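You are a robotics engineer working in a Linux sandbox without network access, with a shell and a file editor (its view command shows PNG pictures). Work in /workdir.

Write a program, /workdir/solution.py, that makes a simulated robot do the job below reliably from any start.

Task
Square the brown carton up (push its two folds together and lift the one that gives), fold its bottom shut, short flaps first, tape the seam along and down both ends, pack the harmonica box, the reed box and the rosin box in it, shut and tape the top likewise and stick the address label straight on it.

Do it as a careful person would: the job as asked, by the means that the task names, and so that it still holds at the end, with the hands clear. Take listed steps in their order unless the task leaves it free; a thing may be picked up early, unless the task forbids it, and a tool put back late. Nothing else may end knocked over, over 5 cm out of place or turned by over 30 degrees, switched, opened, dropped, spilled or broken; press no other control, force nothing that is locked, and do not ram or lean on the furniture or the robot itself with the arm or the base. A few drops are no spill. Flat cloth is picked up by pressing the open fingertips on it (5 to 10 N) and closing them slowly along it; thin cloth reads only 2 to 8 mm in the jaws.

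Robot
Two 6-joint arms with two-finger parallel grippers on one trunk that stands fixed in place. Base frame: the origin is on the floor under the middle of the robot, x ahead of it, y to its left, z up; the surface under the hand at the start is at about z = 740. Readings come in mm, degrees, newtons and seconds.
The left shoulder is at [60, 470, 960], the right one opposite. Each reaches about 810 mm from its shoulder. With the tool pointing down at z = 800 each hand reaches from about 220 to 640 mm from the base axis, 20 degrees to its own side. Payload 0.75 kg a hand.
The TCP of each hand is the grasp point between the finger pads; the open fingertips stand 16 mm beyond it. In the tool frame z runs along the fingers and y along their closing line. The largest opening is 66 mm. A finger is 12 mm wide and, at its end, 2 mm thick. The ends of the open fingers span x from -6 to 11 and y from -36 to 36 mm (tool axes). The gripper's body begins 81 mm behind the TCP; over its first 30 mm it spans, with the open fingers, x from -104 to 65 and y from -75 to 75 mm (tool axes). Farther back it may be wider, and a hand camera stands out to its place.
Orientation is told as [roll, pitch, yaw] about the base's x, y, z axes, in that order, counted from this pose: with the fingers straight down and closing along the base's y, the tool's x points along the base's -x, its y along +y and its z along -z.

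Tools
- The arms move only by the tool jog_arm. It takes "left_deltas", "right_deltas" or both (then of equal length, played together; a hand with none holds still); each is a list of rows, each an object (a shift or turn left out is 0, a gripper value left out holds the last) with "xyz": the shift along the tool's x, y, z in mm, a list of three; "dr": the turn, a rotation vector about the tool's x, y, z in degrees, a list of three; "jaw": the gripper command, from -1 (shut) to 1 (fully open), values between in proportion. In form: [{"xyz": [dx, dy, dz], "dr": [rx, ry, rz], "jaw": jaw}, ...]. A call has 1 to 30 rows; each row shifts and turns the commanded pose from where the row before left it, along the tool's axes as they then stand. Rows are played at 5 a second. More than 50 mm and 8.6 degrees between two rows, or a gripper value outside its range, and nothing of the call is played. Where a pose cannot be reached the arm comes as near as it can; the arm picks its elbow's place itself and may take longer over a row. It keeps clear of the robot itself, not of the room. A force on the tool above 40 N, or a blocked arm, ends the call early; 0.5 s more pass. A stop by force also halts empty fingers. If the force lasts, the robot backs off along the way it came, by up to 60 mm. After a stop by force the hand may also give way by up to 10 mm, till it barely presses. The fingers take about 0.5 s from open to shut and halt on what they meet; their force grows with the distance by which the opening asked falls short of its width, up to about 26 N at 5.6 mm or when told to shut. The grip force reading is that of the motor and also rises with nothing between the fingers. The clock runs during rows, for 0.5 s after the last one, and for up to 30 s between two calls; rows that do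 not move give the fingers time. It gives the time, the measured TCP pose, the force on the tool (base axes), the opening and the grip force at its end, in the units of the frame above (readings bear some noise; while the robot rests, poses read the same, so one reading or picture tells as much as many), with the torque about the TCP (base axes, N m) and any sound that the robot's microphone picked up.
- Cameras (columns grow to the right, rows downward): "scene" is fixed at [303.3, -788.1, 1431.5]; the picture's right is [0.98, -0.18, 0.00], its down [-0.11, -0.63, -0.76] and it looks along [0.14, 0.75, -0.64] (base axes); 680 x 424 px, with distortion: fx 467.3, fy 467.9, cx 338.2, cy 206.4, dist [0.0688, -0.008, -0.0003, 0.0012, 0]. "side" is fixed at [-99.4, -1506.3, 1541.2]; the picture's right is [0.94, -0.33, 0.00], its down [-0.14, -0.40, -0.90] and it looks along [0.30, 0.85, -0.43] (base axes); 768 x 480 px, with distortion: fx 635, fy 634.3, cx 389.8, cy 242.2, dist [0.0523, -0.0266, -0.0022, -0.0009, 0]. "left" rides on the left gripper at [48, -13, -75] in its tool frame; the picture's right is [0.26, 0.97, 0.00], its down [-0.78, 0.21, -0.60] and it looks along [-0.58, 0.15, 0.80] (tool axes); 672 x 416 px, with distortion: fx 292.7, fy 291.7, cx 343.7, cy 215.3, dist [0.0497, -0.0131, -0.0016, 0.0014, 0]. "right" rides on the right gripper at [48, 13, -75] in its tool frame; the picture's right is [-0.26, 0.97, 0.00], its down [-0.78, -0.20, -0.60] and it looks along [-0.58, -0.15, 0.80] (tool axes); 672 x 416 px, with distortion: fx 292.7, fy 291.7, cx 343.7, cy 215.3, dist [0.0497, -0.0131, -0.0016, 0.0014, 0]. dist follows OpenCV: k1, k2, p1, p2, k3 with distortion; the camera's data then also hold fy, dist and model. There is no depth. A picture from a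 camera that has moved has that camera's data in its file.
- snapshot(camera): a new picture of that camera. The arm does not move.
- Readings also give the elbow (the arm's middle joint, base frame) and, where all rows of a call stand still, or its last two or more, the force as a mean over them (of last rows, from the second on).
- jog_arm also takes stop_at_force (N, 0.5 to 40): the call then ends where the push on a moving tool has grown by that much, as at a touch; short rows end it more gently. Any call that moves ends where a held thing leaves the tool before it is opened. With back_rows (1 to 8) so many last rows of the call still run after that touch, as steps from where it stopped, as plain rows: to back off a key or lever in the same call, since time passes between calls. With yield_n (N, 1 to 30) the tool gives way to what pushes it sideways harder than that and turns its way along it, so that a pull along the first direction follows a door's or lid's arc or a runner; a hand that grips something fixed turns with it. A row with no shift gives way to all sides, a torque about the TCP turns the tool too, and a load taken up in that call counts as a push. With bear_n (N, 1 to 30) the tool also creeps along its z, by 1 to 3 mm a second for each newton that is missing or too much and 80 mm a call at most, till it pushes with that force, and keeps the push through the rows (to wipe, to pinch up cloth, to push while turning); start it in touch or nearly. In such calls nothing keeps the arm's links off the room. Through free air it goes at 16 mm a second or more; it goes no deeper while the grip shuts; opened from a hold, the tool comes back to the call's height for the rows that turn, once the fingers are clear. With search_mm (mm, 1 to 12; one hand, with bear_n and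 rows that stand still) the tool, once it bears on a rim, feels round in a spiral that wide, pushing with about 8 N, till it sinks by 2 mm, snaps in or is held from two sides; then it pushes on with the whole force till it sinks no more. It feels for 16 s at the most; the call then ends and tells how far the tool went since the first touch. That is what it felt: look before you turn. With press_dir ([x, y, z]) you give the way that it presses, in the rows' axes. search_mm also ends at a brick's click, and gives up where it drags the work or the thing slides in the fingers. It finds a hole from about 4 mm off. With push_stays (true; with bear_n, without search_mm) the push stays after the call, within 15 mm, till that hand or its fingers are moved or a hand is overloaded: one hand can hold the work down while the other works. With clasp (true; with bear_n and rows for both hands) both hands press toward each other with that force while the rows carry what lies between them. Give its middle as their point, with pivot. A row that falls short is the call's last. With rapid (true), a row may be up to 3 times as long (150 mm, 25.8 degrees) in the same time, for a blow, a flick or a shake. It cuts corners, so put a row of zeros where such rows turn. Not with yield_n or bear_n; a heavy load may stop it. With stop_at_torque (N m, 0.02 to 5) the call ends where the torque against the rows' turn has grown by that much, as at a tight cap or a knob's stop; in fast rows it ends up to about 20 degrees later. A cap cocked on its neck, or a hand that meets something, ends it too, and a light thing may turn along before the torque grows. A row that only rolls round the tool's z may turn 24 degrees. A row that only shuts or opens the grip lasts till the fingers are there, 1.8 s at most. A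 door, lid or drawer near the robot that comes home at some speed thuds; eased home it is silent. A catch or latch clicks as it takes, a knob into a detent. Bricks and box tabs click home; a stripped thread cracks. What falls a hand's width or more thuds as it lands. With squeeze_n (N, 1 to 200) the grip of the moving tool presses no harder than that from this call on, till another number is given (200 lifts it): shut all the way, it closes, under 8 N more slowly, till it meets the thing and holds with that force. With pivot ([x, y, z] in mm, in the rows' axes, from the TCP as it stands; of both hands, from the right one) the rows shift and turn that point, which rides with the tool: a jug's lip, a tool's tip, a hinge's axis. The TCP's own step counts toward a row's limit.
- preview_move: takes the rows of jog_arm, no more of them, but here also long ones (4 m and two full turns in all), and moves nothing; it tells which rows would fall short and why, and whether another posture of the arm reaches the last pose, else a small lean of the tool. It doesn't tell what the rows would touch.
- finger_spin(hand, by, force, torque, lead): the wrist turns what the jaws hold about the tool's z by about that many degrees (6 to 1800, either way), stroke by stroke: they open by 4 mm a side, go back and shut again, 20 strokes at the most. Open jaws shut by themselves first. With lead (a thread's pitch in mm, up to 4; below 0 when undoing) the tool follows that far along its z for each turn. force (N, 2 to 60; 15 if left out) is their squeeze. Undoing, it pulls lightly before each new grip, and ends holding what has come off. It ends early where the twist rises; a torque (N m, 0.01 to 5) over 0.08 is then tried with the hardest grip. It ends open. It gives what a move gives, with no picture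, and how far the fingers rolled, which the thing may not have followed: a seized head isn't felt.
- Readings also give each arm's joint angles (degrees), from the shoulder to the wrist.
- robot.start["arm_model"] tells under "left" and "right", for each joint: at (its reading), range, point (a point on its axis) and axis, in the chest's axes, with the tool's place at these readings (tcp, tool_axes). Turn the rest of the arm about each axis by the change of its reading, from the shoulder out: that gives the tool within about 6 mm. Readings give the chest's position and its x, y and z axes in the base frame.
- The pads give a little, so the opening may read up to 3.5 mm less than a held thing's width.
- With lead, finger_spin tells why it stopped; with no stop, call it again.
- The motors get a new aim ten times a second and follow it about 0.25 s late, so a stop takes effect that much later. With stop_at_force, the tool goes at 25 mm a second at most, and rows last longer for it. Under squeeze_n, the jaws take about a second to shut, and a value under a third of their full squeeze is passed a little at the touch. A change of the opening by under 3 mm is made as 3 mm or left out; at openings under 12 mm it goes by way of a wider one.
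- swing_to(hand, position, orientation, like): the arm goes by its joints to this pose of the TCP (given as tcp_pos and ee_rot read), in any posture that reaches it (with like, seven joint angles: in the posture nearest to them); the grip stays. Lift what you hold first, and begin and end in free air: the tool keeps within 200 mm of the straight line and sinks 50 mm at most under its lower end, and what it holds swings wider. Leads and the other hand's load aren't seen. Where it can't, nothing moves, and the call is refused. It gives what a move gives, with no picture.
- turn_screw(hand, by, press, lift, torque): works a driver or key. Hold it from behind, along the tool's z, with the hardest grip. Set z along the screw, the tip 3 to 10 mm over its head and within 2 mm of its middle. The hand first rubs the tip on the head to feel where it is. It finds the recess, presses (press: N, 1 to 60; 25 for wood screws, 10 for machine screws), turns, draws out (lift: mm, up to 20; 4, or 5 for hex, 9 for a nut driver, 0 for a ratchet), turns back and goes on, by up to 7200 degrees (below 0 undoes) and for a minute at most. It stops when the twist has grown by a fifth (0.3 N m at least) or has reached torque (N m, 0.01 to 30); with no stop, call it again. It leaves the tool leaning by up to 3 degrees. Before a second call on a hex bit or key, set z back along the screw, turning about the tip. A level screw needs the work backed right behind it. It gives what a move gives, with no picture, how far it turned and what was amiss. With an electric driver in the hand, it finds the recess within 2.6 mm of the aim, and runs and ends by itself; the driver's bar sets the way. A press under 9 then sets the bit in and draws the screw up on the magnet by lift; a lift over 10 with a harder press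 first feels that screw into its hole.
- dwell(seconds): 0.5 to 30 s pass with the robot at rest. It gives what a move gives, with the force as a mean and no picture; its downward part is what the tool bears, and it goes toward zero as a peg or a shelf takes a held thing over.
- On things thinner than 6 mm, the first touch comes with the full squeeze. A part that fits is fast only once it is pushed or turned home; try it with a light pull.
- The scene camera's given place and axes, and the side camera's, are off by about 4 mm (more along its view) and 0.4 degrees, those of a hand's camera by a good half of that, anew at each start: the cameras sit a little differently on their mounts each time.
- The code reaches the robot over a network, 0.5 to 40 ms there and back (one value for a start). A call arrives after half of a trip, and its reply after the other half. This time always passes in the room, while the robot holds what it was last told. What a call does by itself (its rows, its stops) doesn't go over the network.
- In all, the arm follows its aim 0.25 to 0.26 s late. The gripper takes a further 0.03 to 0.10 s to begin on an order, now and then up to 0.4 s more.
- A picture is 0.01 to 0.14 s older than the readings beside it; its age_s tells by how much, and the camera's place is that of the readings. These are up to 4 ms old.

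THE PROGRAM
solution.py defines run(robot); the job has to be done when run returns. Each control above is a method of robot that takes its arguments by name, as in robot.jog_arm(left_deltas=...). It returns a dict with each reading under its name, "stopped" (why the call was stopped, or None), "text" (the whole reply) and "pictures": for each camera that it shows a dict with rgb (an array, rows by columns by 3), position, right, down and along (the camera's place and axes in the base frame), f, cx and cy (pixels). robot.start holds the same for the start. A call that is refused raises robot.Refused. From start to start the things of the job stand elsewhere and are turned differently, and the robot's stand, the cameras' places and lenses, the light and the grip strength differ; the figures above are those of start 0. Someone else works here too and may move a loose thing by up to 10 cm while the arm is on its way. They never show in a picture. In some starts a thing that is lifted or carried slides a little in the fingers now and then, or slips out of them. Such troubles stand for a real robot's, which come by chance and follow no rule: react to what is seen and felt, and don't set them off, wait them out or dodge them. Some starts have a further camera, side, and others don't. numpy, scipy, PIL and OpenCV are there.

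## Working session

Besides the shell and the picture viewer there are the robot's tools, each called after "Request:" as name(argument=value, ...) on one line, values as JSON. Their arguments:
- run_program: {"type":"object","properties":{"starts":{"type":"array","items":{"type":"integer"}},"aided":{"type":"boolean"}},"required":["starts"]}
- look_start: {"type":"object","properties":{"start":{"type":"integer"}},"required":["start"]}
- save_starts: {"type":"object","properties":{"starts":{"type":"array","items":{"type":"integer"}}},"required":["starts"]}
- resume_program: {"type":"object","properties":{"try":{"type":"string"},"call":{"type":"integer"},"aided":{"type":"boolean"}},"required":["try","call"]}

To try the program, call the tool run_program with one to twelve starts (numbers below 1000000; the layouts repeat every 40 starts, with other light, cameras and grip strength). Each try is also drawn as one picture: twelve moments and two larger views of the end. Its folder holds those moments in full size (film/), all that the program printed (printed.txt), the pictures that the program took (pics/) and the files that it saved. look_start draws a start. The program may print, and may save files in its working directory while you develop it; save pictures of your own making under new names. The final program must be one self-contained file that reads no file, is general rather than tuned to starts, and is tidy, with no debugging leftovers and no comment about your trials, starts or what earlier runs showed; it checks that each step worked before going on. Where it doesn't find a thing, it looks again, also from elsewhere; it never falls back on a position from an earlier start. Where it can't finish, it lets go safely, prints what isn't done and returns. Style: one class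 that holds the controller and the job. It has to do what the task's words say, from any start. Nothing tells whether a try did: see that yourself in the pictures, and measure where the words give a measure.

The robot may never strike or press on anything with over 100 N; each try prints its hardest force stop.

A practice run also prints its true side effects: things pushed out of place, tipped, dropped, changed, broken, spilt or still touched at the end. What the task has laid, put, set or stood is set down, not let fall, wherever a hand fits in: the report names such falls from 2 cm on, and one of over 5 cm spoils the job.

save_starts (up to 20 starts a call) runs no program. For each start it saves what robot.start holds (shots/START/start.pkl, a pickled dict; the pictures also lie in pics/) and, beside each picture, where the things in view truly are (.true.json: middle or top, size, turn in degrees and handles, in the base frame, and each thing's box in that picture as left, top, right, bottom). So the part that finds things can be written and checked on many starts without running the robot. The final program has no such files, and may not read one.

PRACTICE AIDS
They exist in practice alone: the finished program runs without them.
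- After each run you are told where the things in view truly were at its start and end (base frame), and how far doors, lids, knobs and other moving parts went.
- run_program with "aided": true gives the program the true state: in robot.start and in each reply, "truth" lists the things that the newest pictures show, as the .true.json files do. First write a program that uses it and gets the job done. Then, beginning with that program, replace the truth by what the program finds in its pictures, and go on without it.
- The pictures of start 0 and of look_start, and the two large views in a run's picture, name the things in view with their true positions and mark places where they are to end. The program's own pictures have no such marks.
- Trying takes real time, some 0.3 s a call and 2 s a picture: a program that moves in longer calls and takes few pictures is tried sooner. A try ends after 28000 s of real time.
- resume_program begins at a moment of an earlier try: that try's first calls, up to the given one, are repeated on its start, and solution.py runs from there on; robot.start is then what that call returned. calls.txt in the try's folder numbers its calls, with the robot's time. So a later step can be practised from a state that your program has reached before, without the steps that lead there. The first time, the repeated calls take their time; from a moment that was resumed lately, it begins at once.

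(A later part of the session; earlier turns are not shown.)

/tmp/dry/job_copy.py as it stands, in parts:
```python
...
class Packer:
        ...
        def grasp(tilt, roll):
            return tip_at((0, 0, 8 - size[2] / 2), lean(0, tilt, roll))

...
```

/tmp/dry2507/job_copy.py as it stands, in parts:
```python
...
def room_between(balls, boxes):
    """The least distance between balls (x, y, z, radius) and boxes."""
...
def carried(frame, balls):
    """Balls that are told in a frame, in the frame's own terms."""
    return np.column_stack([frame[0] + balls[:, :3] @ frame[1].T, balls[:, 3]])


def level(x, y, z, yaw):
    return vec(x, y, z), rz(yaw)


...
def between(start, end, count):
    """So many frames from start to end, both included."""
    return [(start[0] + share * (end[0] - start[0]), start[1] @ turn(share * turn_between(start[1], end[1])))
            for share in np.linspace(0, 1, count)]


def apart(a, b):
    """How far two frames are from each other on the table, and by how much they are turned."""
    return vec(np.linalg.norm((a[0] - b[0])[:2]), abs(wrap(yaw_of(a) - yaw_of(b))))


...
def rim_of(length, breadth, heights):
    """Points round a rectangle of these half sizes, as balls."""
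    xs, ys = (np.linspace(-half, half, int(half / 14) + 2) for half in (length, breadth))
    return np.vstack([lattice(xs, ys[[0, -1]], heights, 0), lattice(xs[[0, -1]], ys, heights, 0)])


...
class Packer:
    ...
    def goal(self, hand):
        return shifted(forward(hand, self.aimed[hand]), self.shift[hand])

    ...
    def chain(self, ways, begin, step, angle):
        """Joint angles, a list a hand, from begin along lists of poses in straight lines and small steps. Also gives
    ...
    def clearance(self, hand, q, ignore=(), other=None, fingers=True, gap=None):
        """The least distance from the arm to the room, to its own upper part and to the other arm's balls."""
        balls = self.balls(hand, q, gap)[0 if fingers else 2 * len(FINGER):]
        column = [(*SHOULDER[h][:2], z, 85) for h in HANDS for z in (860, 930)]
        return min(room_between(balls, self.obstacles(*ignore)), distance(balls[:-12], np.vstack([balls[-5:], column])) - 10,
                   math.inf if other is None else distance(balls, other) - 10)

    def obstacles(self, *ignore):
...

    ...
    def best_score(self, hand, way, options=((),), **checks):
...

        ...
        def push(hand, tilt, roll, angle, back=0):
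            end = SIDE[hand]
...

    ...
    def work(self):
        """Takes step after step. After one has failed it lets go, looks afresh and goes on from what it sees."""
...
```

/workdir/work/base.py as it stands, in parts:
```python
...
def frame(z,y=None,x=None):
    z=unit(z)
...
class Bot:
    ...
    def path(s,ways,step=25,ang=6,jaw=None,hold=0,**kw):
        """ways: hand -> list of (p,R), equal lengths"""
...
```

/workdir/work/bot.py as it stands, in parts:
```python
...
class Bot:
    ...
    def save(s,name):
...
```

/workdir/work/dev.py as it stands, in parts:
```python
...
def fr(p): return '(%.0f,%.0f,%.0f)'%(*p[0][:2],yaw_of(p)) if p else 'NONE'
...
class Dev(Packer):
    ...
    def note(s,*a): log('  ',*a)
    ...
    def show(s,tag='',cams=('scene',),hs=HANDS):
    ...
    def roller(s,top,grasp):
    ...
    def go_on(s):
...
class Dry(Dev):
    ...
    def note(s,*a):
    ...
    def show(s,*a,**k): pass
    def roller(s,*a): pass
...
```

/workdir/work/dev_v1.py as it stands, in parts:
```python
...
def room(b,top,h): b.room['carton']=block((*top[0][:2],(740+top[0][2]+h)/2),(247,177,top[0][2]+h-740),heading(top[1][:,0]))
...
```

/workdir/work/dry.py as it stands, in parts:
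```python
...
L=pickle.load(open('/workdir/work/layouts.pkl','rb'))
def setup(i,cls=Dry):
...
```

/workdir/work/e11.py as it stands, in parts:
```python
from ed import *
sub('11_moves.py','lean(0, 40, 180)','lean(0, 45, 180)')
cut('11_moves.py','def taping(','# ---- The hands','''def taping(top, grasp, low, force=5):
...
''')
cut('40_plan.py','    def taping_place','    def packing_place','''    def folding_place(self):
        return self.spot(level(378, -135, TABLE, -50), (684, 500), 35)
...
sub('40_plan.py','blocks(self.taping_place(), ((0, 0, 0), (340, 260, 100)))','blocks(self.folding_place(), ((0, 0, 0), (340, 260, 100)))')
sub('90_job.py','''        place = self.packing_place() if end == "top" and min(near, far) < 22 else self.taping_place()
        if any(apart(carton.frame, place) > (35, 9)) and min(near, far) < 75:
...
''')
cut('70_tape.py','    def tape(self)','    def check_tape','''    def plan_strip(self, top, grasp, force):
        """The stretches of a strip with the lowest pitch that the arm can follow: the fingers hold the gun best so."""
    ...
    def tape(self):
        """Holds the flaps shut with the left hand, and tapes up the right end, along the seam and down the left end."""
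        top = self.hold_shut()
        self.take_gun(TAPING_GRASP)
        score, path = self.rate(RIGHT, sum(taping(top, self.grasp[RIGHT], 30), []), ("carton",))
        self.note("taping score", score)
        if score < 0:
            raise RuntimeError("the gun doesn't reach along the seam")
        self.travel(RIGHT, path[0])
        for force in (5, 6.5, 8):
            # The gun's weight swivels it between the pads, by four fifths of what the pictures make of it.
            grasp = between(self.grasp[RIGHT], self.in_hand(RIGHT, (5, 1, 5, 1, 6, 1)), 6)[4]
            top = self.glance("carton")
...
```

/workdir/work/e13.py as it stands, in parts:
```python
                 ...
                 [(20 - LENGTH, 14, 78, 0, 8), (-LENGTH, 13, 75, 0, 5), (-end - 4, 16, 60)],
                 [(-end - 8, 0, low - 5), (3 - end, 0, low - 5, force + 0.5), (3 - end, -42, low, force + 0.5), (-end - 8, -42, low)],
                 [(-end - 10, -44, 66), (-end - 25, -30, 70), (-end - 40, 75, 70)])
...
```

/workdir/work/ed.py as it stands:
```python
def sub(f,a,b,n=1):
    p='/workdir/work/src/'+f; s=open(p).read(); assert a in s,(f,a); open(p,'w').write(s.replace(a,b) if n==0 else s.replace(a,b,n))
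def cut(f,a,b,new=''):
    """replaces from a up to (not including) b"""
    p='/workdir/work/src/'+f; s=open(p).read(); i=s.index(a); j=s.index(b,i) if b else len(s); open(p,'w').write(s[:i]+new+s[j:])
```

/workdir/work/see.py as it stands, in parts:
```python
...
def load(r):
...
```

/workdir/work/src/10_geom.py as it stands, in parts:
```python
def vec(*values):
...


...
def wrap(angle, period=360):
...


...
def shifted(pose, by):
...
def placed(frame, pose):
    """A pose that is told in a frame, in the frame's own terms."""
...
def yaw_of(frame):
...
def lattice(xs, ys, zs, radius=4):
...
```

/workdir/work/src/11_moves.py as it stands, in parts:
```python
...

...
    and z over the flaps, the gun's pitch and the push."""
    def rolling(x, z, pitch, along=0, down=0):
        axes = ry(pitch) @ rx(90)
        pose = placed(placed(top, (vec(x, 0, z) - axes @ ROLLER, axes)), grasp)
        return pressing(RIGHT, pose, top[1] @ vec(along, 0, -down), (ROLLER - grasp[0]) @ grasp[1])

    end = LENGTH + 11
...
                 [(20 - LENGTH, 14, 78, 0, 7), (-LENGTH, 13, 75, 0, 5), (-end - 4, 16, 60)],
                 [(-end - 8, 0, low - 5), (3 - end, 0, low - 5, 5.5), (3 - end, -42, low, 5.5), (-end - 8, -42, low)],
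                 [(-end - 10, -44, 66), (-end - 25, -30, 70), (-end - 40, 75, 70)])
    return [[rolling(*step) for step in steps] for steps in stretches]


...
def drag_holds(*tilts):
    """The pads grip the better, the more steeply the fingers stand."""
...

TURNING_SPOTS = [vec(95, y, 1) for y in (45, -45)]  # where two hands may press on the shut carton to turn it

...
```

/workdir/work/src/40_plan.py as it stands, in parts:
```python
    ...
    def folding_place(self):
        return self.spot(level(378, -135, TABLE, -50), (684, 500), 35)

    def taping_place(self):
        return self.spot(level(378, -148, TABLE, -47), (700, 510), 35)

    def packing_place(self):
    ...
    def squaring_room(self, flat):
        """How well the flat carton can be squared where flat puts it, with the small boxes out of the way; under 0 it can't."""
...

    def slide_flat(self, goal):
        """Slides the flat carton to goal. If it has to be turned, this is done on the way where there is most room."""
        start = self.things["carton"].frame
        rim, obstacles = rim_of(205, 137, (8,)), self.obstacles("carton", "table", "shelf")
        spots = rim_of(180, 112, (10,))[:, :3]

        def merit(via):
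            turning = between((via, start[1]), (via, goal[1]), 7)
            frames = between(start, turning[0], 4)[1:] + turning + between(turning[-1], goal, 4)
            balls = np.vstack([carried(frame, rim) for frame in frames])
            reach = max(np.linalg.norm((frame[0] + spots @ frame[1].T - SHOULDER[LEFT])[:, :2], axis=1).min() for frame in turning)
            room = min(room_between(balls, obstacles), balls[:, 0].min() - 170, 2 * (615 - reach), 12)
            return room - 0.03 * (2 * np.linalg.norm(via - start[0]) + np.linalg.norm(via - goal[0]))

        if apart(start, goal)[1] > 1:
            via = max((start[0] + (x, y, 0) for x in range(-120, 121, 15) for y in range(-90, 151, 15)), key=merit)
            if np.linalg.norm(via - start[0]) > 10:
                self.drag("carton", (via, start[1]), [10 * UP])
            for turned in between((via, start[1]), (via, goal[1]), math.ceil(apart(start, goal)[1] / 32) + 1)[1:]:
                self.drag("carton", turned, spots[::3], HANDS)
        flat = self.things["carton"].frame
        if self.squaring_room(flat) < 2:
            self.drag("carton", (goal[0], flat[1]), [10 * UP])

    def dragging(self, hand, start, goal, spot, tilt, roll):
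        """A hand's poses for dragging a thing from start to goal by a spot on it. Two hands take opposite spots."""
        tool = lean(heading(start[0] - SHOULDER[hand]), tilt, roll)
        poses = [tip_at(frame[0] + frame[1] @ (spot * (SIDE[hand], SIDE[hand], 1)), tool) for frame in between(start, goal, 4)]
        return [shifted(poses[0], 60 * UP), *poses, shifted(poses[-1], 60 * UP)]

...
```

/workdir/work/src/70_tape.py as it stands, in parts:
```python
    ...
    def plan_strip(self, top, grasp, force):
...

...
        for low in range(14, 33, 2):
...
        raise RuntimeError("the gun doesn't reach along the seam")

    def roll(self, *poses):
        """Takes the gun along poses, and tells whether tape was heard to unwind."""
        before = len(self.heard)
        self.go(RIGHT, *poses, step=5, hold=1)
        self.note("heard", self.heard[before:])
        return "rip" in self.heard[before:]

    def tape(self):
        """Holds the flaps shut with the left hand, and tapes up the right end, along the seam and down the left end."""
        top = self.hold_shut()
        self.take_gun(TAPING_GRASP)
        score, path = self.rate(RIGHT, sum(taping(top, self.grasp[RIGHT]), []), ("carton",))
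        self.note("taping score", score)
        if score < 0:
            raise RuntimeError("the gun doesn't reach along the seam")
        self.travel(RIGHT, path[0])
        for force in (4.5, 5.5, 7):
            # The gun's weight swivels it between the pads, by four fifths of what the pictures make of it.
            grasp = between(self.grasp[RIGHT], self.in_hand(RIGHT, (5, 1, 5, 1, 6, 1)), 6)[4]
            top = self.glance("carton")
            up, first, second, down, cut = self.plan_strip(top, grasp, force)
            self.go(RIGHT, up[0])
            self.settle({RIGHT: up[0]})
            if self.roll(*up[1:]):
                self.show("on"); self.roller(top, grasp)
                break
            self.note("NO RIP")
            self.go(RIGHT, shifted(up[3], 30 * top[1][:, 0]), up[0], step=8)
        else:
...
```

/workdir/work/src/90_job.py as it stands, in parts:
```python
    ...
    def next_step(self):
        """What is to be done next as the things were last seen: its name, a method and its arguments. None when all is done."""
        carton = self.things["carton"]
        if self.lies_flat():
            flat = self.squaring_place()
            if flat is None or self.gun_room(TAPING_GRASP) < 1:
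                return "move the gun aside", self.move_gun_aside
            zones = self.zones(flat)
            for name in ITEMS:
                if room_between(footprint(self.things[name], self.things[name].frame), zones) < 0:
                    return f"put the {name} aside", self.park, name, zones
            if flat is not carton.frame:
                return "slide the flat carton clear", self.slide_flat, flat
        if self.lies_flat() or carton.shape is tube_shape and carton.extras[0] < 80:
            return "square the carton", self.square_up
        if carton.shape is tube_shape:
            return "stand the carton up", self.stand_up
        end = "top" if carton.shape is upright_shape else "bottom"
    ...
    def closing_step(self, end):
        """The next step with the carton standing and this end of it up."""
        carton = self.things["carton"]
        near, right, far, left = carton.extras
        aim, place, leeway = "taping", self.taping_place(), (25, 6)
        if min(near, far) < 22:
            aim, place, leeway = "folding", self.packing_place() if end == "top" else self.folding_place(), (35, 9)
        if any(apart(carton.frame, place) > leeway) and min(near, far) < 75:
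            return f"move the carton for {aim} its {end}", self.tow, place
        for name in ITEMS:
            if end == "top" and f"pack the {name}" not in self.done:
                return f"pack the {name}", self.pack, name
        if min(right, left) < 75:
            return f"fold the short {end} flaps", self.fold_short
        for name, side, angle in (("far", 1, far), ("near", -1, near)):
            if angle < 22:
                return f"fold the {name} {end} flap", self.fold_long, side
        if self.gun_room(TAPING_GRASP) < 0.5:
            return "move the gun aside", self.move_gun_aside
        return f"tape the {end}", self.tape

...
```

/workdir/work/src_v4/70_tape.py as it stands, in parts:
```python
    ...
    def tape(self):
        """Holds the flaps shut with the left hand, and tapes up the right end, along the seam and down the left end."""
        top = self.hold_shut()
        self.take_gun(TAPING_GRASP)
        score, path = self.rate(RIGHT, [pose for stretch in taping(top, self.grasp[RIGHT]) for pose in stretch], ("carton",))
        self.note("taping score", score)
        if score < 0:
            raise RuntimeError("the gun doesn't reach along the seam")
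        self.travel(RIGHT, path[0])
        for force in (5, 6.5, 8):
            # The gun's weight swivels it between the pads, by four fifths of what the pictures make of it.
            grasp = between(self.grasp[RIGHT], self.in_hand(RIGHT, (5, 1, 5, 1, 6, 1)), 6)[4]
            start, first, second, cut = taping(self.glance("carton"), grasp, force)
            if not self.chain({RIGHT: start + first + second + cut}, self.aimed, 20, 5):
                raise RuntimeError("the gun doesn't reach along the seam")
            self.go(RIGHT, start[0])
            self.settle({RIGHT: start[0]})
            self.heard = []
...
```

```bash
cd /workdir; cat > /tmp/e.py <<'E'
import sys; sys.path.insert(0,'work')
from ed import *
cut('11_moves.py','def taping(','    def rolling','''def taping(top, grasp, high=96, low=32, force=0):
    """The right hand's poses for a strip of tape: up the right end at the pitch high, over its corner to the seam's middle,
    to the left corner, down the left end at the pitch low, and for the cut. Each is told by the roller's x along the seam
    and z over the flaps, the gun's pitch and the push."""
''')
cut('11_moves.py','    stretches = (','                 [(20 - LENGTH','''    stretches = ([(end + 24, -44, high), (end, -44, high), (end, -44, high, -force), (end, 6, high, -force)],
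                 [(end, 22, high, -3), (LENGTH - 6, 21, high), (LENGTH - 15, 19, high), (LENGTH - 17, 14, high, 0, 4.5),
                  (LENGTH - 60, 14, high / 2 + 44, 0, 6.5), (5, 14, 88, 0, 7)],
''')
cut('70_tape.py','''        """The stretches of a strip''','    def roll(','''        """The stretches of a strip with the gun as square to both ends as the arm can hold it: so it twists least in the fingers."""
        def fits(*pitches):
            found = self.chain({RIGHT: sum(taping(top, grasp, *pitches), [])}, self.aimed, 20, 5)
            return found and all(q[2] > 20 and self.clearance(RIGHT, q, ("carton",), fingers=False) > 6 for q in found[0][RIGHT])

        high = next(filter(fits, range(128, 96, -4)), 96)
        for low in range(14, 33, 2):
            if fits(high, low):
                self.note("pitches", high, low)
                return taping(top, grasp, high, low, force)
        raise RuntimeError("the gun doesn't reach along the seam")

''')
sub('70_tape.py','taping(top, self.grasp[RIGHT], 30)','taping(top, self.grasp[RIGHT])')
sub('70_tape.py','(5, 6.5, 8)','(4.5, 5.5, 7)')
sub('70_tape.py','up, over, first, second','up, first, second')
sub('70_tape.py','''        self.roll(*over)
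        self.show("over"); self.roller(top, grasp)
''','')
sub('11_moves.py','(3 - end, 0, low - 5, force + 0.5), (3 - end, -42, low, force + 0.5)','(3 - end, 0, low - 5, 5.5), (3 - end, -42, low, 5.5)')
sub('40_plan.py','level(min(self.edge + 186, 398), -135, TABLE, -38), (700, 510), 35)','level(378, -148, TABLE, -47), (700, 510), 35)')
E
python3 /tmp/e.py; sed -i 's/taping(top,s.grasp\[RIGHT\],30)/taping(top,s.grasp[RIGHT])/' work/tx.py; cat >> work/dry.py <<'E'
E
sed -i "s/'min score',min(sc or \[0\]),flush=True)/'min score',str(min(sc or [0]))+':'+','.join(n[8:].replace(' ','\/') for n in b.notes if n.startswith('pitches')),flush=True)/" work/dry.py; (time work/dryall) 2>&1 | tail -12
```

```text
0(2:128/14,128/22) 2(2:128/14,128/22) 4(2:128/14,128/22) 6(2:128/14,128/22) 8(2:128/26,128/22) 10(2:128/14,128/22) 12(2:128/20,128/22) 14(2:128/14,128/22) 16(2:128/24,128/22) 18(2:128/14,124/22) 20(2:128/14,128/22) 22(2:128/14,124/22) 24(2:128/14,128/22) 26(2:128/14,128/22) 28(2:128/14,124/22) 30(1:128/14,128/22) 32(2:128/14,128/22) 34(2:128/14,124/22) 36(2:128/14,128/22) 38(2:128/14,128/22) 1(2:128/14,124/22) 3(2:128/14,124/22) 5(2:128/14,124/22) 7(2:128/14,128/22) 9(2:128/14,128/22) 11(2:128/14,124/22) 13(2:128/14,128/22) 15(2:128/14,128/22) 17(2:128/14,128/22) 19(2:128/14,128/22) 21(2:128/14,128/22) 23(2:128/14,124/22) 25(2:128/14,128/22) 27(2:128/14,124/22) 29(2:128/14,124/22) 31(2:128/14,124/22) 33(2:128/14,128/22) 35(2:128/14,124/22) 37(2:128/14,124/22) 39(2:128/14,128/22) 

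real	5m53.596s
user	10m7.380s
sys	0m0.447s
```

```bash
cd /workdir; cat > /tmp/e.py <<'E'
import sys; sys.path.insert(0,'work')
from ed import *
sub('40_plan.py','level(378, -135, TABLE, -50), (684, 500)','level(376, -138, TABLE, -47), (686, 500)')
cut('90_job.py','        aim, place, leeway = "taping"','        for name in ITEMS:\n            if end','''        aim, place, leeway = "taping", self.taping_place(), vec(16, 5)
        if min(near, far) < 22:
            aim, place, leeway = "folding", self.packing_place() if end == "top" else self.folding_place(), vec(35, 9)
        moving = f"move the carton for {aim} its {end}"
        if any(apart(carton.frame, place) > leeway * (1.6 if moving in self.done else 1)) and min(near, far) < 75:
            return moving, self.tow, place
''')
E
python3 /tmp/e.py; cut -c1-200 runs/059_start39/log.txt | head -70; python3 work/dry.py "[39]" v | head -20 | cut -c1-200
```

```text
== s1 #0 t=0 13:11 look the table over
SURVEY t=109 edge 220.0 394.0 off [-0.2  0.1 -0.1  0.1 -1.  -1.9] [-1.9 -0.2  0.2  6.5  0.6  3. ] real 150
    survey carton flat_s (371,-228,-172) [] err [2.5 2.3 0.1] [] a0.85 tilt 0 
    survey reed box  (233,4,-86)  err [ 1.5  1.8 -0.2]  a0.93 tilt 0 
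    survey harmonica box  (336,187,72)  err [ 0.5  2.  -0.3]  a0.89 tilt 0 
    survey rosin box  (426,149,-77)  err [0.9 1.8 0.1]  a0.78 tilt 0 
    survey gun  (364,-636,10)  err [1.5 4.3 0.3]  a0.75 tilt 0 
    survey label  (470,20,0)  err [1.1 2.  0.1]  a0.98 tilt 0 
== s2 #41 t=109 13:14 put the reed box aside
   chosen ('right', (array([ 0.,  0., 13.]), 0, 90)) score 19
    case1/2 reed box  (233,4,-86)  err [ 2.8  2.  -3. ]  a0.80 tilt 0 
dragged #50 L p[ 341  470 1098] e[-1 -1  3] F[ 1 -1  1] g65.9 R p[256 -16 782] e[-5  7  8] F[-2  4  4] g0.0
     carton None None None lw=2
   chosen ('right', (51.89091971511138, 35, 470, 45)) score 32
    case2/3 reed box  (252,-17,-86)  err [ 0.1 -0.7 -1. ]  a0.88 tilt 0 
   reed box left [ 0.  0. -1.] score 1
    case3/3 reed box  (252,-17,-86)  err [ 0.8  0.1 -0.4]  a0.93 tilt 0 
    case4/3 reed box  (252,-17,-86)  err [ 1.1  0.5 -0.3]  a0.77 tilt 0 
gripped #72 L p[250 -17 761] e[-1  4 -5] F[0 2 1] g51.2 R p[ 349 -471 1099] e[-1  0  4] F[ 0  0 -2] g65.9
     carton None None None lw=2
down #79 L p[270 300 764] e[-1  1 -1] F[1 0 2] g51.2 R p[ 350 -472 1100] e[-1 -1  5] F[0 0 0] g65.9
     carton None None None  ('reed ', [268.0, 299.0, 756.0], -180.0, 1)
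== s3 #83 t=178 13:15 put the harmonica box aside
   harmonica box left [ 0.  0. -1.] score 28
    case5/3 harmonica box  (336,187,72)  err [ 0.7  0.1 -0.3]  a0.86 tilt 0 
    case6/3 harmonica box  (336,187,72)  err [ 0.4 -0.6 -0.3]  a0.87 tilt 0 
gripped #99 L p[334 190 762] e[-4  2 -2] F[-2  3  1] g39.4 R p[ 351 -473 1101] e[ 0 -2  6] F[0 0 0] g65.9
     carton None None None 
down #106 L p[391 299 766] e[0 1 2] F[0 0 2] g39.4 R p[ 351 -473 1101] e[ 0 -2  5] F[ 0 -1  0] g65.9
     carton None None None  ('harmo', [391.0, 297.0, 759.0], 180.0, 1)
== s4 #110 t=210 13:16 put the rosin box aside
   rosin box left [ 0.2  0.  -1. ] score 28
    case7/3 rosin box  (426,149,-77)  err [0.1 0.8 0.2]  a0.92 tilt 0 
    case8/3 rosin box  (426,149,-77)  err [0.5 2.5 0.2]  a0.91 tilt 0 
gripped #125 L p[426 153 766] e[-2  1 -1] F[-2  1  3] g44.2 R p[ 351 -472 1098] e[ 0 -1  3] F[0 0 0] g65.9
     carton [455.0, -216.0, 742.0] -172.0 0 
down #132 L p[498 279 767] e[1 1 2] F[0 0 3] g44.2 R p[ 351 -472 1098] e[ 0 -1  3] F[ 0 -1  1] g65.9
     carton [455.0, -216.0, 742.0] -172.0 0  ('rosin', [501.0, 277.0, 756.0], 0.0, 0)
== s5 #136 t=240 13:17 slide the flat carton clear
   chosen ('right', (array([ 0.,  0., 10.]), 0, 0)) score 32
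    case9/2 carton flat_s (371,-228,-172) [] err [1.6 2.  0.1] [] a0.80 tilt 0 
  STOP #143 stopped in row 4 (right hand): the force on the tool passed its limit at 40 N (the readings are from after the stop); the commanded pose is now the measured one
   TROUBLE a move was stopped: stopped in row 4 (right hand): the force on the tool passed its limit at 40 N (the readings are from after the stop); the commanded pose is now the measured one
== s6 #143 t=256 13:17 recover
   chosen ('left', (-62.75638635741239, 48, 470, -45)) score 33
   chosen ('right', (20.16683163629616, 35, 470, -45)) score 32
    case10/4 carton (421,-179,-178) [] a0.80 no truth
== s7 #154 t=271 13:17 slide the flat carton clear
   chosen ('right', (array([ 0.,  0., 10.]), 0, 0)) score 32
    case11/2 carton (420,-179,-178) [] a0.81 no truth
dragged #164 L p[ 295   30 1007] e[ 0 -1 -2] F[ 1 -2 -2] g65.9 R p[ 428 -167  769] e[ 23 -24  11] F[  4 -10  15] g0.0
     carton None None None fbf=0 lw=2
   chosen ('left', (-57.44484446645151, 48, 470, -45)) score 35
   chosen ('right', (22.261880053598077, 35, 470, -45)) score 32
    case12/4 carton (423,-175,180) [] a0.72 no truth
   chosen ('left', (array([-69.2, 112. ,  10. ]), 13, 0)) ('right', (array([-69.2, 112. ,  10. ]), 13, 0)) score 12
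    case13/2 carton (423,-175,-180) [] a0.77 no truth
dragged #183 L p[ 313 -104  769] e[30  2 15] F[ 11 -10   5] g0.0 R p[ 533 -220  769] e[ 13 -10  11] F[8 2 5] g0.0
     carton None None None bbf=0 fbf=0 lbf=0 ltf=0 lw=2 rbf=0
   chosen ('left', (-41.96651865310298, 35, 470, -45)) score 33
   chosen ('right', (24.53735021360834, 35, 470, -45)) score 32
    case14/4 carton (426,-183,-175) [] a0.77 no truth
   WHY left (array([-180., -112.,   10.]), 0, 0) unreach [(0, 808), (1, 805), (2, 858), (3, 899), (4, 925), (5, 927)]
   WHY left (array([-180., -112.,   10.]), 0, 90) unreach [(0, 807), (1, 804), (2, 856), (3, 897), (4, 923), (5, 926)]
   WHY left (array([-180., -112.,   10.]), 0, -90) unreach [(0, 806), (1, 803), (2, 856), (3, 896), (4, 923), (5, 925)]
   WHY right (array([  69.2, -112. ,   10. ]), 0, 90) ['q4 0..0 q5 38..61 q6 105..107 q3>83 q2<41 label 27 first 57']
   WHY right (array([  69.2, -112. ,   10. ]), 0, -90) ['q4 0..0 q5 38..61 q6 -74..-72 q3>82 q2<41 label 28 first 57']
   WHY right (array([  69.2, -112. ,   10. ]), 0, 0) ['q4 0..0 q5 38..61 q6 15..17 q3>82 q2<41 shelf 38 first 57']
   TROUBLE there is no room or reach for the next move
== s8 #192 t=328 13:19 recover
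39 OK t=1320 calls 487 cpu 26 min score 2:128/14,128/22
== look the table over
== put the reed box aside
chosen ('right', (array([ 0.,  0., 13.]), 0, 90)) score 17
chosen ('right', (50.82315259530276, 35, 470, 45)) score 32
reed box left [ 0.  0. -1.] score 13
== put the harmonica box aside
harmonica box left [ 0.  0. -1.] score 28
== put the rosin box aside
rosin box left [ 0.2  0.  -1. ] score 28
== slide the flat carton clear
chosen ('right', (array([ 0.,  0., 10.]), 0, 0)) score 32
chosen ('left', (-57.60436698432865, 48, 470, -45)) score 33
chosen ('right', (22.79870573413585, 35, 470, -45)) score 32
chosen ('left', (array([-69.2, 112. ,  10. ]), 13, 0)) ('right', (array([-69.2, 112. ,  10. ]), 13, 0)) score 10
chosen ('left', (-42.305424041309294, 35, 470, -45)) score 32
chosen ('right', (24.99009224310246, 35, 470, -45)) score 32
chosen ('left', (array([ 13.8, 112. ,  10. ]), 13, 0)) ('right', (array([ 13.8, 112. ,  10. ]), 13, 0)) score 11
chosen ('left', (-57.76953920582835, 35, 470, -45)) score 32
chosen ('right', (27.255361119620808, 35, 470, -45)) score 32
```

```bash
cd /workdir; ls runs/059_start39 | head -50 | tr '\n' ' '; ls shots/39; python3 - <<'E'
import json
for t in json.load(open('/workdir/shots/39/'+[f for f in __import__('os').listdir('/workdir/shots/39') if 'scene' in f and 'true' in f][0])) if 0 else []: print(t)
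E
find shots/39 -type f | head; grep -n "^14[0-4] " runs/059_start39/calls.txt
```

```text
__pycache__ calls.txt case001.pkl case002.pkl case003.pkl case004.pkl case005.pkl case006.pkl case007.pkl case008.pkl case009.pkl case010.pkl case011.pkl case012.pkl case013.pkl case014.pkl case015.pkl case016.pkl case017.pkl case018.pkl case019.pkl case020.pkl case021.pkl case022.pkl case023.pkl case024.pkl case025.pkl film.png job_copy.py log.txt printed.txt s1.pkl s10.pkl s11.pkl s12.pkl s2.pkl s3.pkl s4.pkl s5.pkl s6.pkl s7.pkl s8.pkl s9.pkl solution.py pics
start.pkl
shots/39/start.pkl
shots/39/pics/000_scene.png
shots/39/pics/000_left.json
shots/39/pics/000_left.png
shots/39/pics/000_side.true.json
shots/39/pics/000_scene.json
shots/39/pics/000_scene.true.json
shots/39/pics/000_right.true.json
shots/39/pics/000_right.png
shots/39/pics/000_left.true.json
140:140 248.3 s snapshot
141:141 250.5 s jog_arm
142:142 254.0 s jog_arm
143:143 255.5 s jog_arm
144:144 256.6 s jog_arm
```

```bash
cd /workdir; python3 - <<'E'
import json
from PIL import Image
for t in json.load(open('shots/39/pics/000_side.true.json')):
    if 'flap' not in t['name']: print({k:v for k,v in t.items() if k!='box'})
a=Image.open('shots/39/pics/000_scene.png').convert('RGB'); a.crop((120,40,620,400)).resize((1000,720)).save('work/c1.png')
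E
sed -n 1,53p work/src/00_head.py
```

```text
"""Squares a flat carton, tapes its bottom, packs three boxes, tapes its top and labels it."""
import contextlib
import itertools
import math
import re
from types import SimpleNamespace

import cv2
import numpy as np
from scipy.sparse.csgraph import dijkstra
from scipy.spatial.transform import Rotation

JOB = ("square the carton", "fold the short bottom flaps", "tape the bottom", "turn the carton over", "pack the reed box",
       "pack the harmonica box", "pack the rosin box", "fold the short top flaps", "tape the top", "lay the label on",
       "press the label down")
# Lengths are in mm, angles in degrees. A pose is a pair (position, axes as columns).
TABLE = 740.0
LEFT, RIGHT = HANDS = ("left", "right")
SIDE, OTHER = {LEFT: -1, RIGHT: 1}, {LEFT: RIGHT, RIGHT: LEFT}
SHOULDER = {LEFT: np.array([60.0, 470, 960]), RIGHT: np.array([60.0, -470, 960])}
UPPER_ARM, FOREARM, HAND, ELBOW_OFFSET = 305.9, 300.0, 199.8, 11.31
LIMITS = np.array([[-175.0, 175], [-104, 70], [2, 178], [-175, 175], [-105, 126], [-175, 175]])
FRICTION_LAG = np.array([0.27, 0.5, 0.48, 0.15, 0.15, 0.33])
SOFTNESS = np.array([0.8, 0.32, 0.31, 0.7, 0.4, 2.5])  # degrees that a joint gives for each N m
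FLANGE = np.array([[0.0, 0, 1], [0, 1, 0], [-1, 0, 0]])
DOWN = np.diag([-1.0, 1, -1])
UP = np.array([0.0, 0, 1])
ORIGIN = np.zeros(3), np.eye(3)
OPENING = 66.0
# Half sizes of the squared carton: along its seam, across it, up its walls and up to the edges of its open flaps.
LENGTH, BREADTH, WALL, TALL = 123.5, 88.5, 50.5, 137.0
UPRIGHT = 102.5  # the height of its walls' tops when it stands on its shut bottom
LABEL_PLACE = 40  # how far from the seam the label's middle is to lie
ITEMS = {"reed box": (85, 52, 26), "harmonica box": (115, 40, 30), "rosin box": (55, 45, 28)}
ITEM_COLOURS = {"reed box": "yellow", "harmonica box": "red", "rosin box": "green"}
# The tape gun in its own frame, x from its handle to its nose: its roller's middle, and all of it as balls.
ROLLER = np.array([141.5, -49.5, 0])
GUN = np.array([(x, -16.5, 0, 19) for x in (-140, -110, -80)] + [(38, 9.5, 0, 58), (100, -30, 0, 32), (141.5, -49.5, 0, 27)])
GUN_BOXES = (((-84, -16.5, -7), (138, 24, 44)), ((38, 9.5, 0), (104, 104, 54)), ((118, -28, 0), (72, 68, 58)))
FEEDER_BOXES = (((27, 0, -38), (122, 122, 76)), ((-44, 0, 0), (28, 78, 4)))  # in the label's frame
# Colours, after division by the table's: the direction and the length of (red - green, green - blue).
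HUES = {"brown": (50, 0.3), "red": (8, 0.65), "yellow": (76, 0.75), "green": (142, 0.42), "blue": (237, 0.43)}
CELL = 6
GRID = np.stack(np.meshgrid(np.arange(100.0, 860, CELL), np.arange(-800.0, 560, CELL), indexing="ij"), axis=2)
# How far an arm's joints and shoulder may be off their readings, and the places and axes of fixed and hand cameras.
ARM_SPREAD = np.array([0.8, 0.3, 0.35, 2.5, 1.5, 2.6, 4, 1.2, 1.6])
SKEW_SPREAD = np.array([[4, 4, 8, 0.4, 0.4, 0.4], [1.6, 1.6, 3.5, 0.2, 0.2, 0.15]])
# Joint angles: at rest, and those from which the hand cameras survey the table with the wrists turned in many ways.
REST = np.array([0.0, -30, 115, 0, 70, 0])
SURVEY = {LEFT: ((72, 18, 71, -38, 67, -122), (71, 30, 49, -51, 104, -137), (51, 20, 97, 98, 28, 14), (37, 46, 42, 42, 90, -33),
                 (13, 21, 92, 84, 62, 101), (-7, 8, 88, 51, 99, 29), (-6, -16, 116, 42, 56, 131)),
          RIGHT: ((67, 34, 58, -24, 101, 100), (76, 7, 104, -54, 86, -85), (56, -5, 140, -74, 62, -67), (-18, 12, 130, 71, 88, -11),
                  (-48, -1, 97, 53, 90, 103), (-57, -27, 134, 56, 61, 91), (-35, -23, 108, -1, 77, -139))}Traceback (most recent call last):
  File "<stdin>", line 4, in <module>
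TypeError: string indices must be integers, not 'str'
```

View /workdir/work/c1.png

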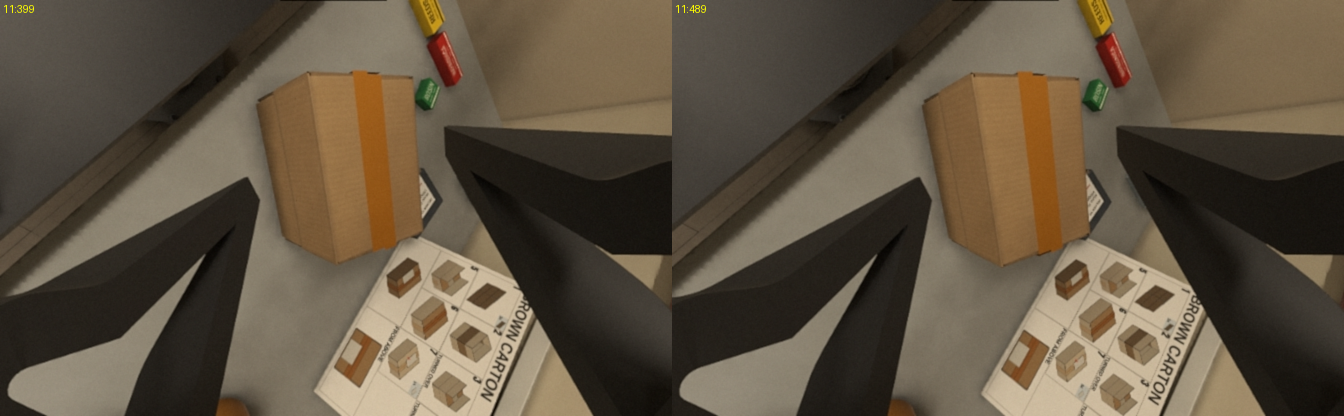

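```bash
cd /workdir; cat > /tmp/t.py <<'E'
import sys; sys.path.insert(0,'/workdir/work')
from dry import *
class D(Dry):
    def stage(s,name):
        Dry.stage(s,name)
        if name=='square the carton': raise SystemExit
    def drag(s,name,goal,spots,hands=(RIGHT,),**k):
        return s.drag2(name,goal,spots,hands,**k)
    def drag(s,name,goal,spots,hands=(RIGHT,),*a):
        st=s.things[name].frame
        if name=='carton':
            balls=np.vstack([carried(f,rim_of(205,137,(8,))) for f in between(st,goal,5)[1:]])
            r={n:room_between(balls,s.room[n]) for n in s.room if n not in('carton','table','shelf','wall')}; n=min(r,key=r.get)
            s.L.append('%s%s %s%.0f'%(fr(goal),len(hands),n[:3],r[n]))
        Dry.drag(s,name,goal,spots,hands,*a)
for i in eval(sys.argv[1]):
    b=setup(i,D); b.L=[]; st=fr(b.things['carton'].frame)
    try: b.work()
    except SystemExit: pass
    if b.L: print(i,st,' > '.join(b.L),flush=True)
E
export OMP_NUM_THREADS=1; (python3 /tmp/t.py "range(0,40,2)" > /tmp/o1 2>&1 & python3 /tmp/t.py "range(1,40,2)" > /tmp/o2 2>&1; wait); cat /tmp/o1 /tmp/o2 | cut -c1-220; grep -n "def rim_of" -A6 work/src/*.py
```

```text
0 (440,-228,-3) (410,-243,-3)1 clu63 > (410,-243,-35)2 gun33 > (410,-243,-66)2 gun13 > (410,-243,-98)2 lab1 > (381,-238,-98)1 lab29
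2 (366,-197,-63) (411,-212,-63)1 lab61 > (411,-212,-90)2 lab0 > (381,-250,-90)1 lab8
4 (477,-301,-82) (393,-226,-82)1 lab27
6 (384,-216,-94) (384,-216,-90)2 gun29 > (345,-202,-90)1 gun41
8 (506,-261,-104) (446,-246,-104)1 lab47 > (446,-246,-90)2 lab22 > (393,-250,-90)1 lab27
10 (424,-265,-92) (394,-265,-92)1 lab33 > (394,-265,-82)2 lab15 > (369,-274,-82)1 lab17
12 (490,-250,-90) (393,-250,-90)1 lab54
14 (301,-304,-86) (369,-214,-86)1 lab29
16 (442,-318,-91) (393,-250,-91)1 gun40
18 (390,-300,-90) (345,-274,-90)1 lab28
20 (422,-231,-72) (422,-231,-90)2 ree15 > (345,-274,-90)1 gun7
22 (420,-226,-85) (345,-226,-85)1 lab26
26 (404,-292,-94) (381,-262,-94)1 gun14
30 (440,-314,-89) (357,-250,-89)1 lab8
32 (451,-325,-108) (406,-265,-108)1 gun24 > (406,-265,-90)2 lab53
34 (387,-226,-63) (417,-226,-63)1 clu22 > (417,-226,-90)2 clu38 > (345,-238,-90)1 lab92
36 (429,-189,-108) (429,-189,-90)2 lab33 > (369,-202,-90)1 lab38
38 (440,-300,-90) (393,-250,-90)1 lab7
1 (390,-250,-90) (345,-250,-90)1 gun49
3 (416,-280,-75) (371,-250,-75)1 lab22 > (371,-250,-90)2 lab16
5 (395,-282,-107) (380,-282,-107)1 lab49 > (380,-282,-90)2 lab37 > (369,-274,-90)1 lab29
7 (381,-326,-96) (393,-250,-96)1 lab30
11 (384,-283,-68) (399,-238,-68)1 clu57 > (399,-238,-90)2 lab23 > (393,-250,-90)1 lab25
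13 (468,-305,-77) (393,-260,-77)1 gun26 > (393,-260,-90)2 lab38
15 (440,-300,-90) (393,-250,-90)1 lab7
17 (439,-329,-92) (393,-250,-92)1 lab27
19 (431,-234,-60) (416,-219,-60)1 gun13 > (416,-219,-79)2 gun34 > (416,-219,-98)2 gun25
21 (349,-296,-77) (379,-266,-77)1 lab23 > (379,-266,-82)2 lab10 > (357,-202,-82)1 lab13
23 (395,-244,-97) (369,-250,-97)1 gun55
25 (376,-267,-93) (376,-267,-90)2 lab62 > (345,-286,-90)1 gun50
27 (390,-250,-90) (357,-250,-90)1 gun51
29 (338,-266,-85) (369,-250,-85)1 gun35
31 (339,-276,-95) (357,-250,-95)1 gun51
33 (440,-200,-90) (393,-214,-90)1 gun38
35 (390,-300,-90) (345,-298,-90)1 lab52
37 (408,-273,-92) (369,-238,-92)1 lab50
39 (372,-226,-172) (417,-166,-172)1 lab-9 > (417,-166,-145)2 lab-9 > (417,-166,-117)2 lab-9 > (417,-166,-90)2 lab-9 > (345,-274,-90)1 lab-9
work/src/10_geom.py:227:def rim_of(length, breadth, heights):
work/src/10_geom.py-228-    """Points round a rectangle of these half sizes, as balls."""
work/src/10_geom.py-229-    xs, ys = (np.linspace(-half, half, int(half / 14) + 2) for half in (length, breadth))
work/src/10_geom.py-230-    return np.vstack([lattice(xs, ys[[0, -1]], heights, 0), lattice(xs[[0, -1]], ys, heights, 0)])
work/src/10_geom.py-231-
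work/src/10_geom.py-232-
work/src/10_geom.py-233-# The gripper as balls (x, y, z, radius) in the tool frame.
```

```bash
cd /workdir; cp -r work/src work/src_v6; cat > /tmp/e.py <<'E'
import sys; sys.path.insert(0,'work')
from ed import *
cut('40_plan.py','    def slide_flat(','    def dragging(','''    def flat_room(self, *frames):
        """The room that the flat carton has, up to 12 mm, when it is slid from each of frames to the next."""
        rim = rim_of(205, 137, (8,))
        balls = np.vstack([carried(frame, rim) for pair in zip(frames, frames[1:]) for frame in between(*pair, 5)[1:]])
        return min(room_between(balls, self.obstacles("carton", "table", "shelf")), balls[:, 0].min() - 170, 12)

    def slide_flat(self, goal):
        """Slides the flat carton to goal. If it has to be turned, both hands do this on the way where there is most room."""
        start = self.things["carton"].frame
        spots = rim_of(180, 112, (10,))[:, :3]

        def room(via):
            turning = between((via, start[1]), (via, goal[1]), 3)
            reach = max(np.linalg.norm((frame[0] + spots @ frame[1].T - SHOULDER[LEFT])[:, :2], axis=1).min() for frame in turning)
            return min(self.flat_room(start, *turning, goal), 2 * (615 - reach))

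        if apart(start, goal)[1] > 1:
            via = max((start[0] + by for by in SLIDES),
                      key=lambda via: room(via) - 0.03 * (2 * np.linalg.norm(via - start[0]) + np.linalg.norm(via - goal[0])))
            if room(via) < -2:
                for _ in range(7):
                    self.swivel_flat(goal)
            else:
                if np.linalg.norm(via - start[0]) > 10:
                    self.drag("carton", (via, start[1]), [10 * UP])
                for turned in between((via, start[1]), (via, goal[1]), math.ceil(apart(start, goal)[1] / 32) + 1)[1:]:
                    self.drag("carton", turned, spots[::3], HANDS)
        flat = self.things["carton"].frame
        if self.squaring_room(flat) < 2:
            self.drag("carton", (goal[0], flat[1]), [10 * UP])

    def swivel_flat(self, goal):
        """Turns the flat carton toward goal with the right hand alone: dragged by a corner, it trails round a point beyond its middle."""
        start = self.things["carton"].frame
        about = np.clip(wrap(yaw_of(goal) - yaw_of(start)), -24, 24)

        def swivelled(flat, corner):
            return placed(placed(flat, level(*-0.6 * corner[:2], 0, about)), level(*0.6 * corner[:2], 0, 0))

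        def merit(option):
            via, corner = shifted(start, option[0]), option[1]
            frames = via, swivelled(via, corner)
            inside = min(carried(frame, np.array([(*corner, 0)]))[0, 0] for frame in frames) - self.edge - 20
            return min(self.flat_room(start, *frames), inside) - 0.03 * np.linalg.norm(option[0]) - 2 * option[0].any()

        if abs(about) < 4:
            return
        for by, corner in sorted(itertools.product(SLIDES, lattice((-180, 180), (-112, 112), (10,))[:, :3]), key=merit, reverse=True):
            via = shifted(start, by)
            if self.best_score(RIGHT, lambda *hold: self.dragging(RIGHT, via, swivelled(via, corner), corner, *hold), drag_holds(0, 13),
                               ignore=("carton",)) > 3:
                if by.any():
                    self.drag("carton", via, [10 * UP])
                return self.drag("carton", swivelled(self.things["carton"].frame, corner), [corner])

''')
sub('11_moves.py','TURNING_SPOTS =','''SLIDES = [vec(x, y, 0) for x in range(-120, 121, 15) for y in range(-120, 151, 15)]  # how the flat carton may be shifted to turn it
TURNING_SPOTS =''')
E
python3 /tmp/e.py; export OMP_NUM_THREADS=1; (python3 /tmp/t.py "[0,2,10,21,8]" > /tmp/o1 2>&1 & python3 /tmp/t.py "[39,19,3]" > /tmp/o2 2>&1; wait); cat /tmp/o1 /tmp/o2 | cut -c1-320; grep -n "def lattice" -A4 work/src/10_geom.py;  cat work/src/58_pack.py
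```

```text
0 (440,-228,-3) (425,-228,-3)1 clu59 > (464,-192,-27)1 clu17 > (414,-209,-51)1 clu28 > (429,-209,-51)1 lab44 > (376,-204,-75)1 lab39 > (391,-219,-75)1 lab30 > (350,-248,-98)1 lab13
2 (366,-197,-63) (456,-197,-63)1 lab16 > (405,-182,-87)1 lab14 > (381,-250,-87)1 gun12
10 (424,-265,-92) (394,-265,-92)1 lab33 > (394,-265,-82)2 lab15 > (369,-274,-82)1 lab17
21 (349,-296,-77) (379,-266,-77)1 lab23 > (379,-266,-82)2 lab10 > (357,-202,-82)1 lab13
8 (506,-261,-104) (446,-246,-104)1 lab47 > (446,-246,-90)2 lab22 > (393,-250,-90)1 lab27
39 (372,-226,-172) (432,-226,-172)1 lab25 > (474,-259,-148)1 clu-8 > (485,-310,-124)1 clu-8 > (433,-319,-100)1 clu-6 > (413,-329,-90)1 gun22 > (345,-274,-90)1 lab29
19 (431,-234,-60) (416,-219,-60)1 gun13 > (416,-219,-79)2 gun34 > (416,-219,-98)2 gun25
3 (416,-280,-75) (371,-250,-75)1 lab22 > (371,-250,-90)2 lab16
223:def lattice(xs, ys, zs, radius=4):
224-    return np.array([(*p, radius) for p in itertools.product(xs, ys, zs)], float)
225-
226-
227-def rim_of(length, breadth, heights):

    # ---- Moving the small boxes

    def plan_carry(self, name, frame, routes):
        """The best way to take a small box at frame and set it down along one of routes, lists of its poses; or None."""
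        _, width, height = self.things[name].extras
        opening = min(OPENING, width + 16)
        for hand in HANDS:
            plans = []
            for tilt, roll in itertools.product((0, 12, -12, 22, -22, 40, -40), (0, 180)):
                grasp = tip_at((0, 0, 8 - height / 2), lean(0, tilt, roll))
                tool = placed(frame, grasp)
                first, path = self.rate(hand, [shifted(tool, 70 * UP), tool], (name,), opening)
                if first > 0:
                    fingers = self.balls(hand, path[1], opening)[:2 * len(FINGER)]
                    first = min(first, 2 * room_between(fingers, self.obstacles("table", name)) + 12)
                for route in routes if first > 0 else ():
                    second, later = self.rate(hand, [placed(pose, grasp) for pose in route], (name,), width + 10)
                    if second > 0:
                        plans.append(SimpleNamespace(merit=min(first, second) + 0.05 * (first + second), hand=hand, grasp=grasp,
                                                     opening=opening, first=path[0], later=later[0], route=route))
            if plans:
                return max(plans, key=lambda plan: plan.merit)
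        return None

    def draw_near(self, name, routes):
        """Drags a small box that no hand can take to a place at which one can."""
        box = self.things[name]
        start, (length, width, height) = box.frame, box.extras
        spots = [vec(x * (length / 2 - 9), y * (width / 2 - 9), height / 2) for x in (0, 1, -1) for y in (0, 1, -1)]
        obstacles = self.obstacles("table", name)
        least = min(room_between(footprint(box, start), obstacles), 5) - 2
        for by in sorted(itertools.product(range(-160, 161, 20), repeat=2), key=lambda by: math.hypot(*by))[1:]:
            goal = shifted(start, (*by, 0))
            if (goal[0][0] > self.edge + 25 and all(room_between(footprint(box, frame), obstacles) > least for frame in between(start, goal, 8))
                    and all(self.plan_carry(name, frame, routes) for frame in between(start, goal, 4)[2:]) and self.drag_alone(name, goal, spots)):
                return
        raise RuntimeError(f"no hand finds a way to move the {name}")

    def carry(self, name, routes):
        """Takes a small box and sets it down along the best of routes, lists of its poses."""
        self.handled = name
        for _ in range(3):
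            plan = self.plan_carry(name, self.things[name].frame, routes)
            if plan:
                break
            self.draw_near(name, routes)
        else:
            raise RuntimeError(f"the {name} doesn't come within reach")
        hand, (length, width, _) = plan.hand, self.things[name].extras
        self.note(name, hand, plan.grasp[1][:, 2], "score %.0f" % plan.merit)
        self.clear_for(hand)
        self.grip({hand: OPENING})
        self.travel(hand, plan.first)
        above = shifted(placed(self.confirm(name, hand), plan.grasp), 28 * UP)
        self.go(hand, above)
        tool = placed(self.confirm(name, hand), plan.grasp)
        self.grip({hand: plan.opening})
        self.settle({hand: shifted(tool, 28 * UP)})
        self.nudge(hand, -28 * UP, step=8)
        self.grip({hand: 0}, squeeze_n=10)
        self.show("gripped")
        self.take(hand, name, width, plan.grasp, vec(*[(x * (length - width), 0, 0, width / 2) for x in (-0.5, 0, 0.5)]))
        self.go(hand, shifted(tool, 70 * UP), step=10)
        self.travel(hand, plan.later)
        self.set_down(hand, plan.route, width + 8)

    def check_grip(self, hand, name, width):
        if not max(width - 6, 0.6) < self.gap(hand) < width + 4:
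            raise RuntimeError(f"the {name} isn't in the {hand} hand")

    def check_hold(self, hand):
        if self.gap(hand) < 12:
            raise RuntimeError(f"the {self.holds[hand]} has slipped from the {hand} hand")

    def take(self, hand, name, width, grasp, balls, weight=0):
        """Checks that a hand holds a thing, which is these balls in its own frame, and from now on counts it as its load."""
        self.check_grip(hand, name, width)
        inside = seen_from(grasp, ORIGIN)
        self.holds[hand], self.grasp[hand], self.load[hand] = name, grasp, carried(inside, balls)
        self.burden[hand] = weight, inside[0]
        del self.room[name]

    def set_down(self, hand, route, opening):
        """Takes what a hand holds along route, a list of its poses, lets go of it and comes back the same way."""
        name = self.holds[hand]
        poses = [placed(pose, self.grasp[hand]) for pose in route]
        self.check_hold(hand)
        self.settle({hand: poses[0]})
        poses = [shifted(pose, self.goal(hand)[0] - poses[0][0]) for pose in poses]
        self.go(hand, *poses[1:-1], shifted(poses[-1], 10 * UP), step=12)
        self.go(hand, poses[-1], step=4)
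        self.check_hold(hand)
        self.show("down")
        self.unload(hand)
        self.go(hand, poses[-1], hold=1)
        self.grip({hand: opening}, squeeze_n=200)
        self.register(name, moved(self.things[name], level(*route[-1][0], yaw_of(route[-1]))))
        self.handled = None
        self.go(hand, *poses[-2::-1], step=12)
        self.grip({hand: OPENING})

    def unload(self, hand):
        self.holds[hand], self.load[hand], self.burden[hand] = None, np.zeros((0, 4)), (0, np.zeros(3))

    def pack(self, name):
        """Sets a box into the carton: the two long ones side by side in its middle, the small one on them."""
        top = self.things["carton"].frame
        side = {"reed box": 1, "harmonica box": -1, "rosin box": 0}[name]
        floor = -95 if side else max(self.things[other].extras[2] for other in ITEMS if other != name) - 96
        _, width, height = self.things[name].extras
        rest = floor + width / 2 * sin(15 * abs(side)) + height / 2 * cos(15 * side)
        steps = [(0, 135, 0), (0, 20, 0), (0, rest + 35, 0), (28, rest + 27, 15), (28, rest, 15)]
        self.room["carton"] = blocks(top, *[((s * (LENGTH - 2), 0, -8), (4, 2 * BREADTH, 188)) for s in (1, -1)],
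                                     *[((0, s * (BREADTH - 2), -8), (2 * LENGTH, 4, 188)) for s in (1, -1)])
        self.carry(name, [[placed(top, (vec(0, y * side, z), rx(roll * side) @ rz(about))) for y, z, roll in steps] for about in (0, 180)])
        self.register("carton", self.things["carton"])
        self.handled = name
        if not self.is_packed(name):
            raise RuntimeError(f"the {name} isn't in the carton")
        self.handled = None

    def is_packed(self, name):
        """Looks into the open carton, and tells whether a small box is in it."""
        top = self.things["carton"].frame
        self.clear_for(LEFT)
        view = self.look(LEFT, top[0] - 75 * UP, itertools.product((yaw_of(top), yaw_of(top) + 180), (0, 8), (350, 400)))
        points = carried(top, lattice(range(-110, 111, 5), range(-75, 76, 5), (-65,)))[:, :3]
        shown = sample(likeness(view, ITEM_COLOURS[name]), project(view, self.eye(view), points)[None]) > 0.3
        self.note("inside", name, 25 * shown.sum())
        if 25 * shown.sum() < 700:
            return False
        self.room.pop(name, None)
        self.done.add(f"pack the {name}")
        return True
```

```bash
cd /workdir; cat > solution.py <<'E'
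import sys; sys.path.insert(0,'/workdir/work')
from dev import *
def run(robot):
    Dev.fix=False; Dev(robot).go_on()
E
python3 work/dry.py "[39]"
```

```text
39 OK t=1340 calls 495 cpu 32 min score 2:128/14,128/22
```

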